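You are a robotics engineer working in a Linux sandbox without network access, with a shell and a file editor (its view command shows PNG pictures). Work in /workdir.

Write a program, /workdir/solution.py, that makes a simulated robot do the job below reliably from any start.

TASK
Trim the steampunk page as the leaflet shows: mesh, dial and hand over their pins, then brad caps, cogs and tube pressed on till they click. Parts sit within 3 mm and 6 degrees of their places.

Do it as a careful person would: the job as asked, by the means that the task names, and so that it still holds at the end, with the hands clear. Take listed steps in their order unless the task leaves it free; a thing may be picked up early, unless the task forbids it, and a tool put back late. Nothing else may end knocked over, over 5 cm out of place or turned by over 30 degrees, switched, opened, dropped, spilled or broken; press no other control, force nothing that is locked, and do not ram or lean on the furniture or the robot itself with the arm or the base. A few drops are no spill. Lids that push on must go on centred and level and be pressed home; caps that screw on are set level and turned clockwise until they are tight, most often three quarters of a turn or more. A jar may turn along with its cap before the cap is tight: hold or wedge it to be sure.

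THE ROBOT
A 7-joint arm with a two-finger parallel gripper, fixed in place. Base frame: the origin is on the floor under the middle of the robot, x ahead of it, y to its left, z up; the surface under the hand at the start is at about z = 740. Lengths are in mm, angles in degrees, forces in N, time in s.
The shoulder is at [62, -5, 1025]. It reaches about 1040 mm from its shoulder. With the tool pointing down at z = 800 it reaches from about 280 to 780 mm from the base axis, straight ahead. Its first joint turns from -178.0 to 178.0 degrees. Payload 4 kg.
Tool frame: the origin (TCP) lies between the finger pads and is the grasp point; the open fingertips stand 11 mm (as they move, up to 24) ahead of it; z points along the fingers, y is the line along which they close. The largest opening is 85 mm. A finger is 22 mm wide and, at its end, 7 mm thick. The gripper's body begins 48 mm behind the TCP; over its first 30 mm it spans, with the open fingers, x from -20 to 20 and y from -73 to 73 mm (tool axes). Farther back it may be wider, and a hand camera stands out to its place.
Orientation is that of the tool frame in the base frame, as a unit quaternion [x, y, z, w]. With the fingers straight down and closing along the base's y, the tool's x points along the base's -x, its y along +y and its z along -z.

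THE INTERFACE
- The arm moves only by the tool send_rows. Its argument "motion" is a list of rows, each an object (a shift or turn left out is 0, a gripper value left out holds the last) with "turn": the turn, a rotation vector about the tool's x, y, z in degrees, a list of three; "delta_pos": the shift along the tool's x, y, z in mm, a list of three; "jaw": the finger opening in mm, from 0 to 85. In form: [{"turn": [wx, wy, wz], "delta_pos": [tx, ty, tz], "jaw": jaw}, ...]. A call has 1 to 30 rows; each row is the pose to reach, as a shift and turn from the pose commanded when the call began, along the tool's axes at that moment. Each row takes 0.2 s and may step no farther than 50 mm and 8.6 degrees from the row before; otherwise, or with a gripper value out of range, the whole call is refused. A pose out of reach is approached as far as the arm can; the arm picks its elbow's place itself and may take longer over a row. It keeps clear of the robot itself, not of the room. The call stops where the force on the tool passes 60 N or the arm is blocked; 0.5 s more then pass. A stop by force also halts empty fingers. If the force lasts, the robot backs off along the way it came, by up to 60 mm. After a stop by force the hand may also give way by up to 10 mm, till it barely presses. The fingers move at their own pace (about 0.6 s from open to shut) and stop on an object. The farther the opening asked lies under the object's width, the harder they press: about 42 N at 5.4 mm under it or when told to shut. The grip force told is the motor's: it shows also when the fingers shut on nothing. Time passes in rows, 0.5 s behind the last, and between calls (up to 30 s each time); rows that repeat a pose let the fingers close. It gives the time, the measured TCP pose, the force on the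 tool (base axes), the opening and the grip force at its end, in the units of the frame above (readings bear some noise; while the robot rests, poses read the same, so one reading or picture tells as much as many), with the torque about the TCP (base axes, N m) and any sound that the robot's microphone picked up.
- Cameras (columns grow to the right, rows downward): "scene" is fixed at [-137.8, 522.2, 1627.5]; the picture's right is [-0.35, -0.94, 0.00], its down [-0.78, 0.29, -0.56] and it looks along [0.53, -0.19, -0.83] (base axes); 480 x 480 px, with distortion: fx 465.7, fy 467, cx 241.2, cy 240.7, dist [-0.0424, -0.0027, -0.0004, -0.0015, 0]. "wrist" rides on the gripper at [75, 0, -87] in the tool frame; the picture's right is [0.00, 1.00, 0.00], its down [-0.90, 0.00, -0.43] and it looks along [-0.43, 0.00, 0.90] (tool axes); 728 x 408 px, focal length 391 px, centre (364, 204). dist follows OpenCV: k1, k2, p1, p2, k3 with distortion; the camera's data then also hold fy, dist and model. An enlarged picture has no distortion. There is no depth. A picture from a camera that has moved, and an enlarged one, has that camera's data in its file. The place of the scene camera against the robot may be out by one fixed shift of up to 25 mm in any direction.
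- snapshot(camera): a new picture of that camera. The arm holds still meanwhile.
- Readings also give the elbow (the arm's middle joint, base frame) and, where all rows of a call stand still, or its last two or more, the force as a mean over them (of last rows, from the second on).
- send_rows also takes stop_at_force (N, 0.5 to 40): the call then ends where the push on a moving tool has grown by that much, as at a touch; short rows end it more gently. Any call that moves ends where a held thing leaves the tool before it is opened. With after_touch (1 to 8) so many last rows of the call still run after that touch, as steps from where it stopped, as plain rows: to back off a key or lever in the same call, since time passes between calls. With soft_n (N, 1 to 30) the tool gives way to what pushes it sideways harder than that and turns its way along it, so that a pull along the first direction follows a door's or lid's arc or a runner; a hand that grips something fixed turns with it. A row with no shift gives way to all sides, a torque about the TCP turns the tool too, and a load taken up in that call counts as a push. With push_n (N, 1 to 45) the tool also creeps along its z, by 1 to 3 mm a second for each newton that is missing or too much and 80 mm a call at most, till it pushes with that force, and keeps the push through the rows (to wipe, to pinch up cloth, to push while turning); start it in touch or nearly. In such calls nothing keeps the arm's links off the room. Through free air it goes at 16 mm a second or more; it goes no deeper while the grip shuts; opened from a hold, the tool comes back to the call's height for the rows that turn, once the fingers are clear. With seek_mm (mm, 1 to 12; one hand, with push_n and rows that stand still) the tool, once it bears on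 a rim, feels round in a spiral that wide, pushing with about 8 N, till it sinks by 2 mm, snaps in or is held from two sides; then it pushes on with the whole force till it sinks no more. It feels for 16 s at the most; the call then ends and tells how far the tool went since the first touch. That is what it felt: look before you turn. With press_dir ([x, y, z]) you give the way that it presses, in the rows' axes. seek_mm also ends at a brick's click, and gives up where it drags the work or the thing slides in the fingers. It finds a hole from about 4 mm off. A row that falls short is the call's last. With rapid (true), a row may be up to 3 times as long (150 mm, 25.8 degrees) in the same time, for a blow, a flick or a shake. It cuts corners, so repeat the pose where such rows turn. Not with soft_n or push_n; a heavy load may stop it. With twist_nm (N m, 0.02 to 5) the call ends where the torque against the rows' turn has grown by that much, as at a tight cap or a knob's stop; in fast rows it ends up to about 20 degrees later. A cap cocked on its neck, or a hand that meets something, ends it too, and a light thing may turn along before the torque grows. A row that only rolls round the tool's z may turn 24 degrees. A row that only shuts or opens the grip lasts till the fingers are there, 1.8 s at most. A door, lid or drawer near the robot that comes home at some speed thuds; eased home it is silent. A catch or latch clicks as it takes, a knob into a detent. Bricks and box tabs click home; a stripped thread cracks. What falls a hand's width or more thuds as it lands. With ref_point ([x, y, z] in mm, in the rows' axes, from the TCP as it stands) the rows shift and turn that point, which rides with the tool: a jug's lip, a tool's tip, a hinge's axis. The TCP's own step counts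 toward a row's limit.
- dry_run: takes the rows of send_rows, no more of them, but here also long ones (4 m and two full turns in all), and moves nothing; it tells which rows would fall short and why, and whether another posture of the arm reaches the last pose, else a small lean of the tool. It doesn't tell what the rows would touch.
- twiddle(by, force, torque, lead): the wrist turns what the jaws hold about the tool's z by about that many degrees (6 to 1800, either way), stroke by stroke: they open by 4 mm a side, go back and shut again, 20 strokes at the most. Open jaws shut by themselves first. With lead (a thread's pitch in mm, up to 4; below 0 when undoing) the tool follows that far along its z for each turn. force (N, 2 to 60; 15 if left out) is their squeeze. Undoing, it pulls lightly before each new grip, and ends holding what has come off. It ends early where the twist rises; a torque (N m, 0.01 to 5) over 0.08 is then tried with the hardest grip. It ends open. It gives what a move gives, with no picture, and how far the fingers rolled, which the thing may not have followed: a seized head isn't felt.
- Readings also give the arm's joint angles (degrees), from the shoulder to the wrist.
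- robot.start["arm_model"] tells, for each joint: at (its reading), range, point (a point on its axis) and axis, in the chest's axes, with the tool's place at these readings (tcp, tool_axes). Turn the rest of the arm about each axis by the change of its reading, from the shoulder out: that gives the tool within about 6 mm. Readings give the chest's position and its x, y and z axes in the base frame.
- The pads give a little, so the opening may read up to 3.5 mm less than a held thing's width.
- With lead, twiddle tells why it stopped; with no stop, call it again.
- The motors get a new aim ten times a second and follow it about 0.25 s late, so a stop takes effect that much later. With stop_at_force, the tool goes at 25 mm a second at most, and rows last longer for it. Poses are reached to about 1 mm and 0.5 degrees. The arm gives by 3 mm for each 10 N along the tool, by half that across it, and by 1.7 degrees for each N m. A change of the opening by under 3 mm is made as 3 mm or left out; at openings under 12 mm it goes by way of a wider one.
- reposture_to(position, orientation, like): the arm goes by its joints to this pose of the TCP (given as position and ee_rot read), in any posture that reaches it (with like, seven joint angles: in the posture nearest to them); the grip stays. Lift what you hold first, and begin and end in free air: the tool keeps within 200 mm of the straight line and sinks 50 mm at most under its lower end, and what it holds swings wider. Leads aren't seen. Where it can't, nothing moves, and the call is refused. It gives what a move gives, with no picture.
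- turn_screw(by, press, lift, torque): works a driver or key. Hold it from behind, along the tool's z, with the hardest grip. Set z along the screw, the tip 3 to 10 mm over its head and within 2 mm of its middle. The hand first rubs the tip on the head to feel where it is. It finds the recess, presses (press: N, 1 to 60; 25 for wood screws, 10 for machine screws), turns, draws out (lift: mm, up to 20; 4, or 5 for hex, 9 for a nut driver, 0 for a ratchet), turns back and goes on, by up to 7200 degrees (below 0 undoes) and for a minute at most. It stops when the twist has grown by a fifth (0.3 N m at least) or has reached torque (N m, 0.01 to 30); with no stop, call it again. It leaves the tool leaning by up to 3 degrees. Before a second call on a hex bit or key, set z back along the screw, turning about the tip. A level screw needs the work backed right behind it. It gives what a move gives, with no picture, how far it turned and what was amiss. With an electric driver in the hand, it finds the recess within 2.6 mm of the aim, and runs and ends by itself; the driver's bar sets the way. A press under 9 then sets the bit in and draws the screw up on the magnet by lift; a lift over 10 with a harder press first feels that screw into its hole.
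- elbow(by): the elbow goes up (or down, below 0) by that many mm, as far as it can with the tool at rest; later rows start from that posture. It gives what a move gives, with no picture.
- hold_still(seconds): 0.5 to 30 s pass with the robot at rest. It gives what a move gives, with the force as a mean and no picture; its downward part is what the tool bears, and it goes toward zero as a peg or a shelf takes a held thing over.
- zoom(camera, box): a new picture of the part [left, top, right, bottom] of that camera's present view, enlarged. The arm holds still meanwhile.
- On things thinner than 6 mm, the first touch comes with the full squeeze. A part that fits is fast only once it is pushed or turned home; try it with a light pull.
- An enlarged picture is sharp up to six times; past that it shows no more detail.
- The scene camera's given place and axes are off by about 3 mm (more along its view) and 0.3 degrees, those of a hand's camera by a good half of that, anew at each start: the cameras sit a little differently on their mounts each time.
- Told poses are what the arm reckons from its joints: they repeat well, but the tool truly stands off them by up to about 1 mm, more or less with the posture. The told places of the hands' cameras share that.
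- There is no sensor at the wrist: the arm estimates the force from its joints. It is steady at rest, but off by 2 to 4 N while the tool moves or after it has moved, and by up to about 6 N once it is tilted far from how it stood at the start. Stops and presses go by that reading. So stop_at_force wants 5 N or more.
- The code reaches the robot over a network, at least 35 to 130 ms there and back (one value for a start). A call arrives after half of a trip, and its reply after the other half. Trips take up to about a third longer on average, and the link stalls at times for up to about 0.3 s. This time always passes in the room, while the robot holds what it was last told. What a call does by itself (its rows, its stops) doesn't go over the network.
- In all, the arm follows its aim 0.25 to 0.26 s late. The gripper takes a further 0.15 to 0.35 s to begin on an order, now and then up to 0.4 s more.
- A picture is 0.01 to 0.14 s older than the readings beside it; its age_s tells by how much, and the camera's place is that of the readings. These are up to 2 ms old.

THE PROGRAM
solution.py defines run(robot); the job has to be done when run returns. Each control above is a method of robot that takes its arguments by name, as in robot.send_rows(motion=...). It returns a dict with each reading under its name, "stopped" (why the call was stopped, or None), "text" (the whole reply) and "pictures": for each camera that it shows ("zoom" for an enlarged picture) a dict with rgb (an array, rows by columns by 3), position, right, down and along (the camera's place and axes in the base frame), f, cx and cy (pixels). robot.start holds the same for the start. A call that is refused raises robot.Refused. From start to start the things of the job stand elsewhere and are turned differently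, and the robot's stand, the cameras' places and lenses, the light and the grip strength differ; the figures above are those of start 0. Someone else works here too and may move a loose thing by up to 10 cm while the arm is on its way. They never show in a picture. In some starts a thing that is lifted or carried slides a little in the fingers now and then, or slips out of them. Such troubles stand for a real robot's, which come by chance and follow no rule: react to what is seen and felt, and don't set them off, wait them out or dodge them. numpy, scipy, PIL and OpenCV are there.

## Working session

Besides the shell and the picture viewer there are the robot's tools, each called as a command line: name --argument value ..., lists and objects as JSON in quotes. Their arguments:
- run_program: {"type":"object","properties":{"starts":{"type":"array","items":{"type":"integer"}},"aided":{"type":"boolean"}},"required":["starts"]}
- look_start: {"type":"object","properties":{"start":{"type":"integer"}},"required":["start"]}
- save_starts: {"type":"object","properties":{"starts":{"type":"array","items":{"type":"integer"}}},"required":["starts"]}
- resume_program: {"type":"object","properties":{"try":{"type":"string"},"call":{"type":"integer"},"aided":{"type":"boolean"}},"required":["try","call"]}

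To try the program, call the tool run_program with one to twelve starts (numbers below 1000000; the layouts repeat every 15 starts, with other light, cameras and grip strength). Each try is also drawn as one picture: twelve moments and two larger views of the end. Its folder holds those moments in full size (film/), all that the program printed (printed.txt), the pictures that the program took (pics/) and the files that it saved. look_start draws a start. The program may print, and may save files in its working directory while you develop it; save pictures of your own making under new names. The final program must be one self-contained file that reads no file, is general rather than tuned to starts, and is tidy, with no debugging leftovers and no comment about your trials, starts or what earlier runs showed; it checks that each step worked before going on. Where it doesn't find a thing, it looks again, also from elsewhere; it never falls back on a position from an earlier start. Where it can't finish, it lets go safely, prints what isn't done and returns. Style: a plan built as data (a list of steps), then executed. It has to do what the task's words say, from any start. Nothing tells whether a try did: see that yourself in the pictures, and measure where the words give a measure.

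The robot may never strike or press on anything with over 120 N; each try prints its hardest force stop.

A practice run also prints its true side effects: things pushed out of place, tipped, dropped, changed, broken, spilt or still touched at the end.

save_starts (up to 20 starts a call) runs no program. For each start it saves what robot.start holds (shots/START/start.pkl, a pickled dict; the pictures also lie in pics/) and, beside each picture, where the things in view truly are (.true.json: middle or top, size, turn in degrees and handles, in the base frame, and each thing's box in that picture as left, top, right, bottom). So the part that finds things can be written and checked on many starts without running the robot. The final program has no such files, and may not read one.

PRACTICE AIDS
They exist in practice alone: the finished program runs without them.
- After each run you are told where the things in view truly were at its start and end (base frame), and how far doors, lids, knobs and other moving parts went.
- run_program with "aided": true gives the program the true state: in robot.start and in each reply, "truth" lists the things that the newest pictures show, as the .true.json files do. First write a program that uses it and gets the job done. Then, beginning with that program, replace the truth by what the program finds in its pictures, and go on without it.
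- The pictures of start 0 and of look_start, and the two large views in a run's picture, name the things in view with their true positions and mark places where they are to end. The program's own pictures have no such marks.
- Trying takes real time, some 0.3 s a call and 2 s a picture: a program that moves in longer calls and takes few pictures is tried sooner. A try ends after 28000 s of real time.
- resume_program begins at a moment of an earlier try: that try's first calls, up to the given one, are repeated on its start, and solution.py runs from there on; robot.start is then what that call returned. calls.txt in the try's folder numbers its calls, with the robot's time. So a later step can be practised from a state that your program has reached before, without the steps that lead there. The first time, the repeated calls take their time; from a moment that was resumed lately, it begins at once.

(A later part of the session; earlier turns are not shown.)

View /tmp/sheet174.png

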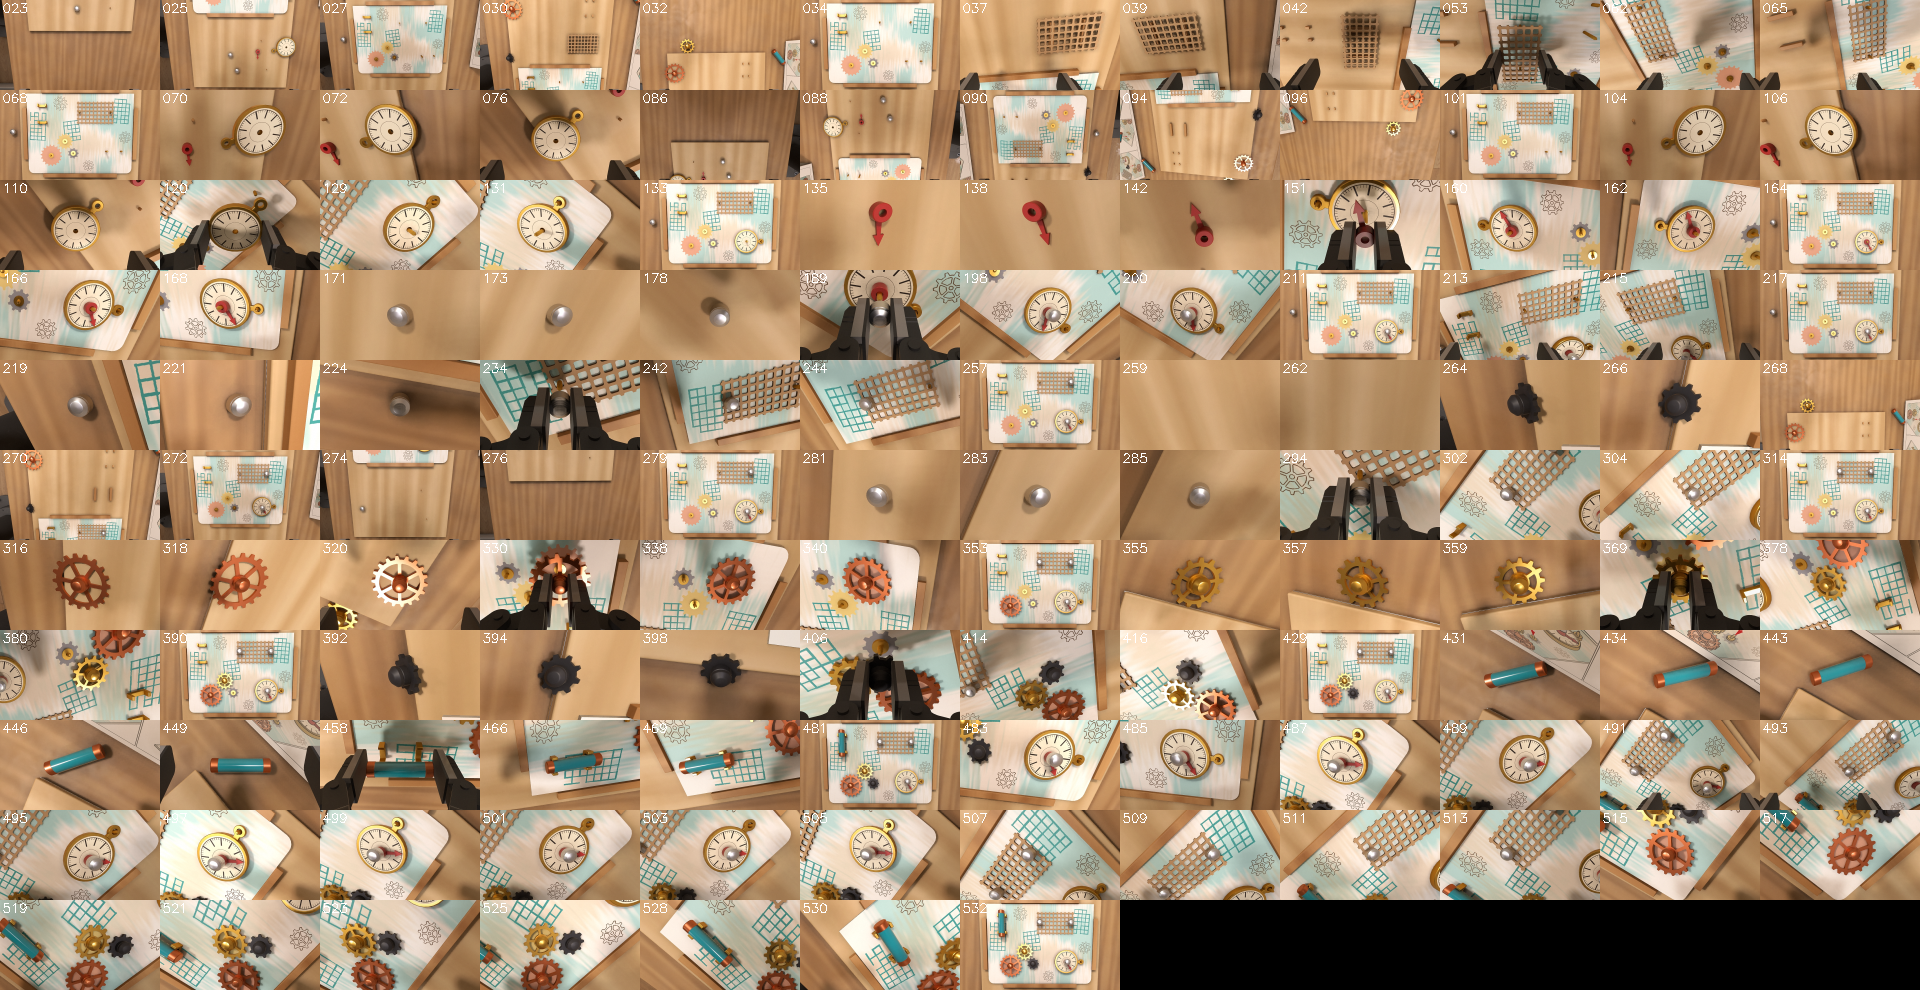

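View /tmp/sheet173.png

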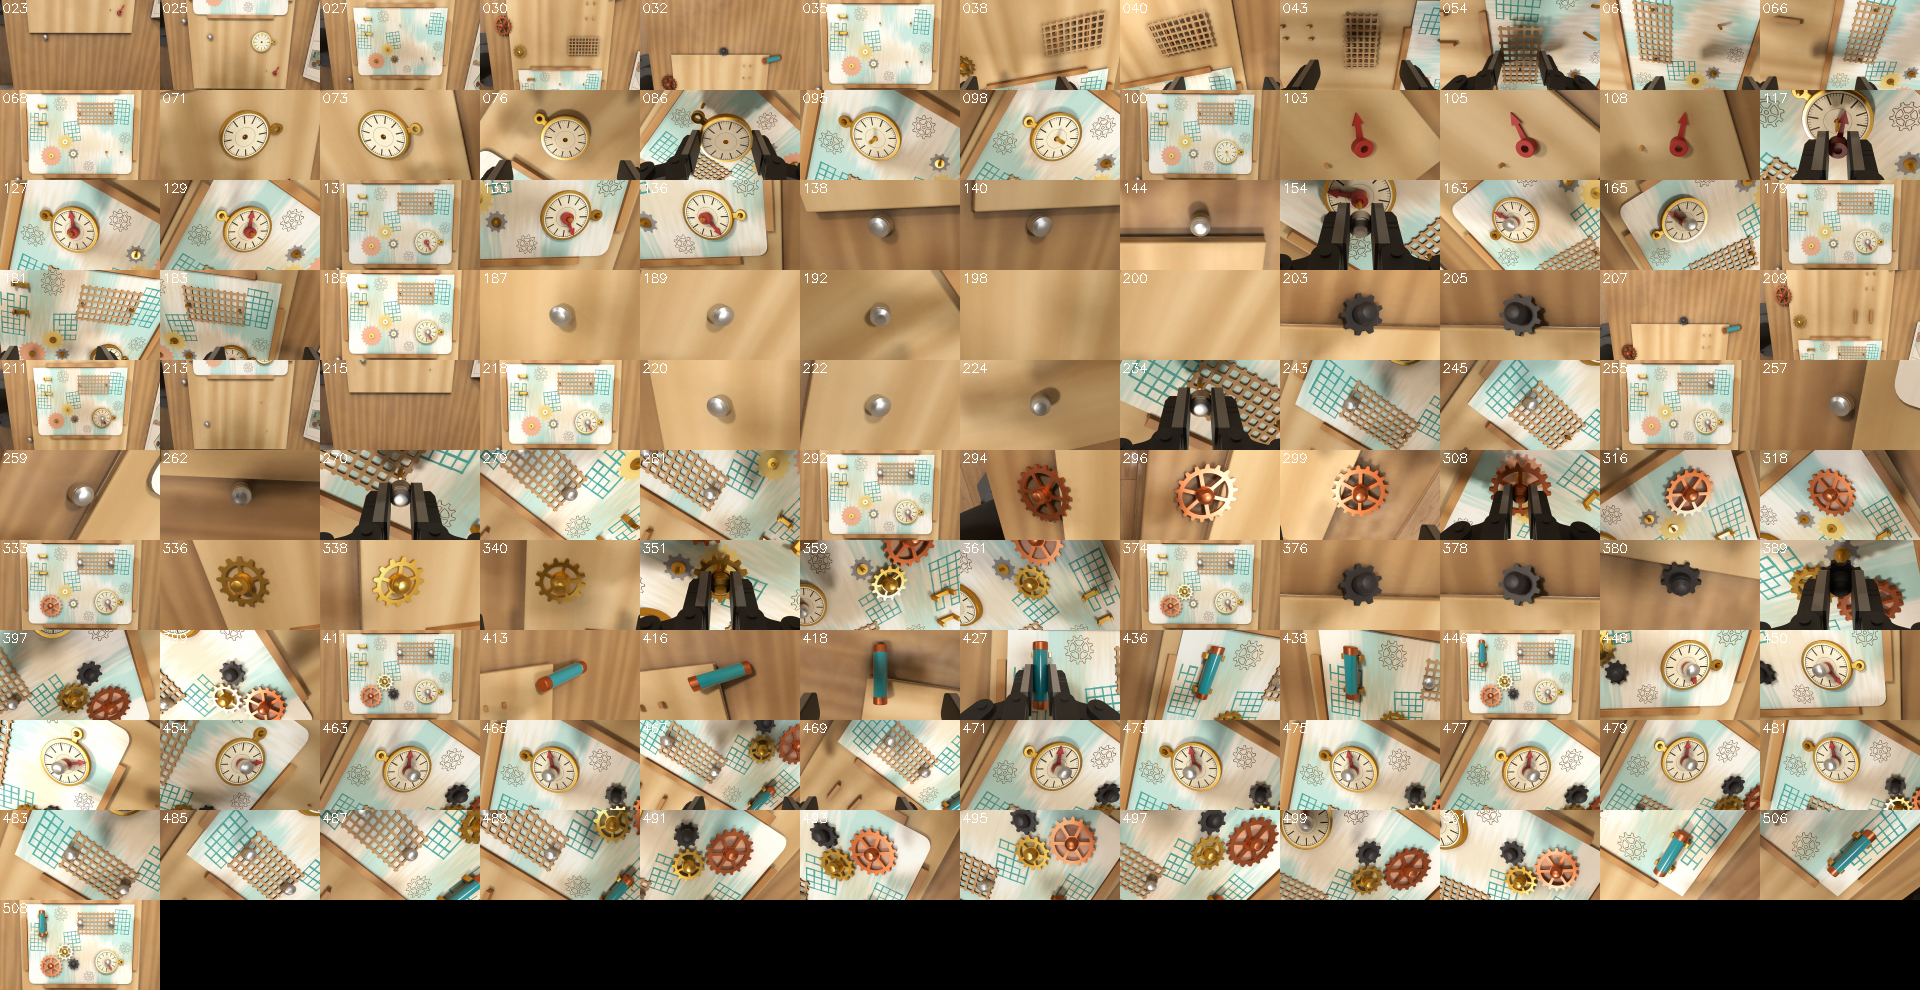

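```bash
cd /workdir; python - <<'EOF'
import cv2,numpy as np
a,b=cv2.imread('/tmp/sheet177.png'),cv2.imread('/tmp/sheet179.png')
cv2.imwrite('/tmp/sheet2.png',np.vstack([a[270:540],np.zeros((12,a.shape[1],3),np.uint8),b[90:270]]))
EOF
cmp solution.py runs/060_start182/solution.py && echo "solution.py is the version tried"
```

```text
solution.py is the version tried
```

View /tmp/sheet2.png

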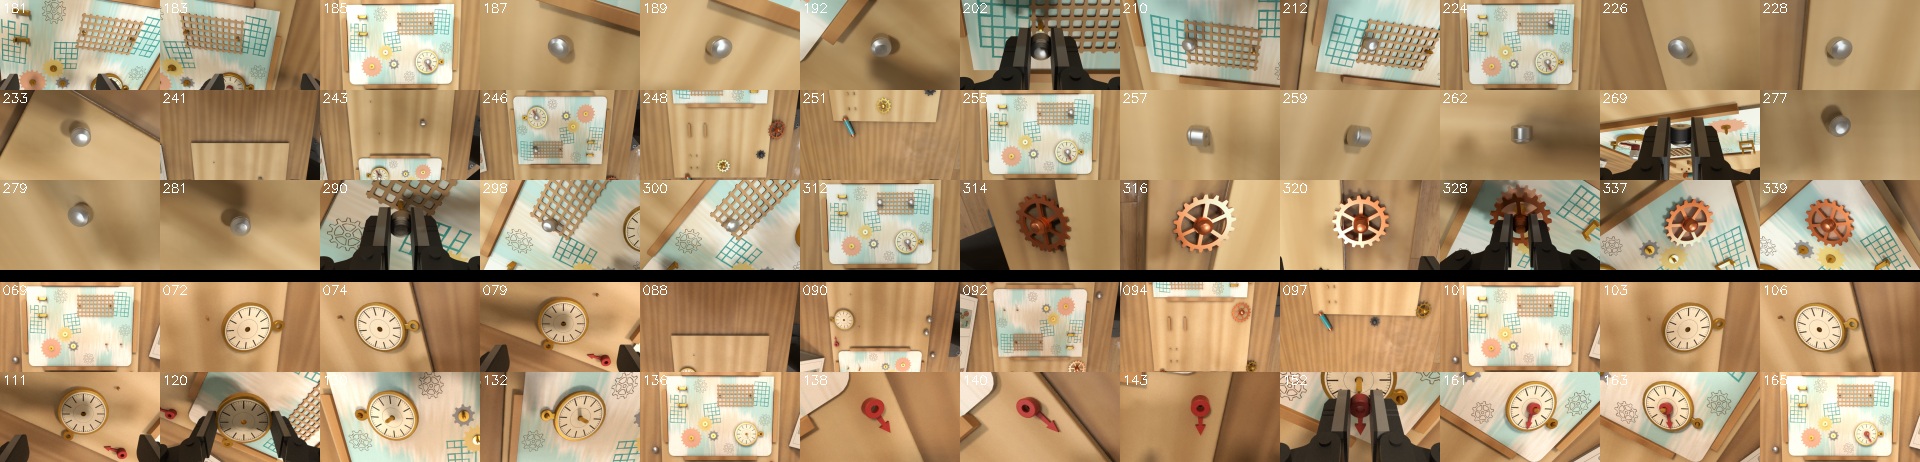

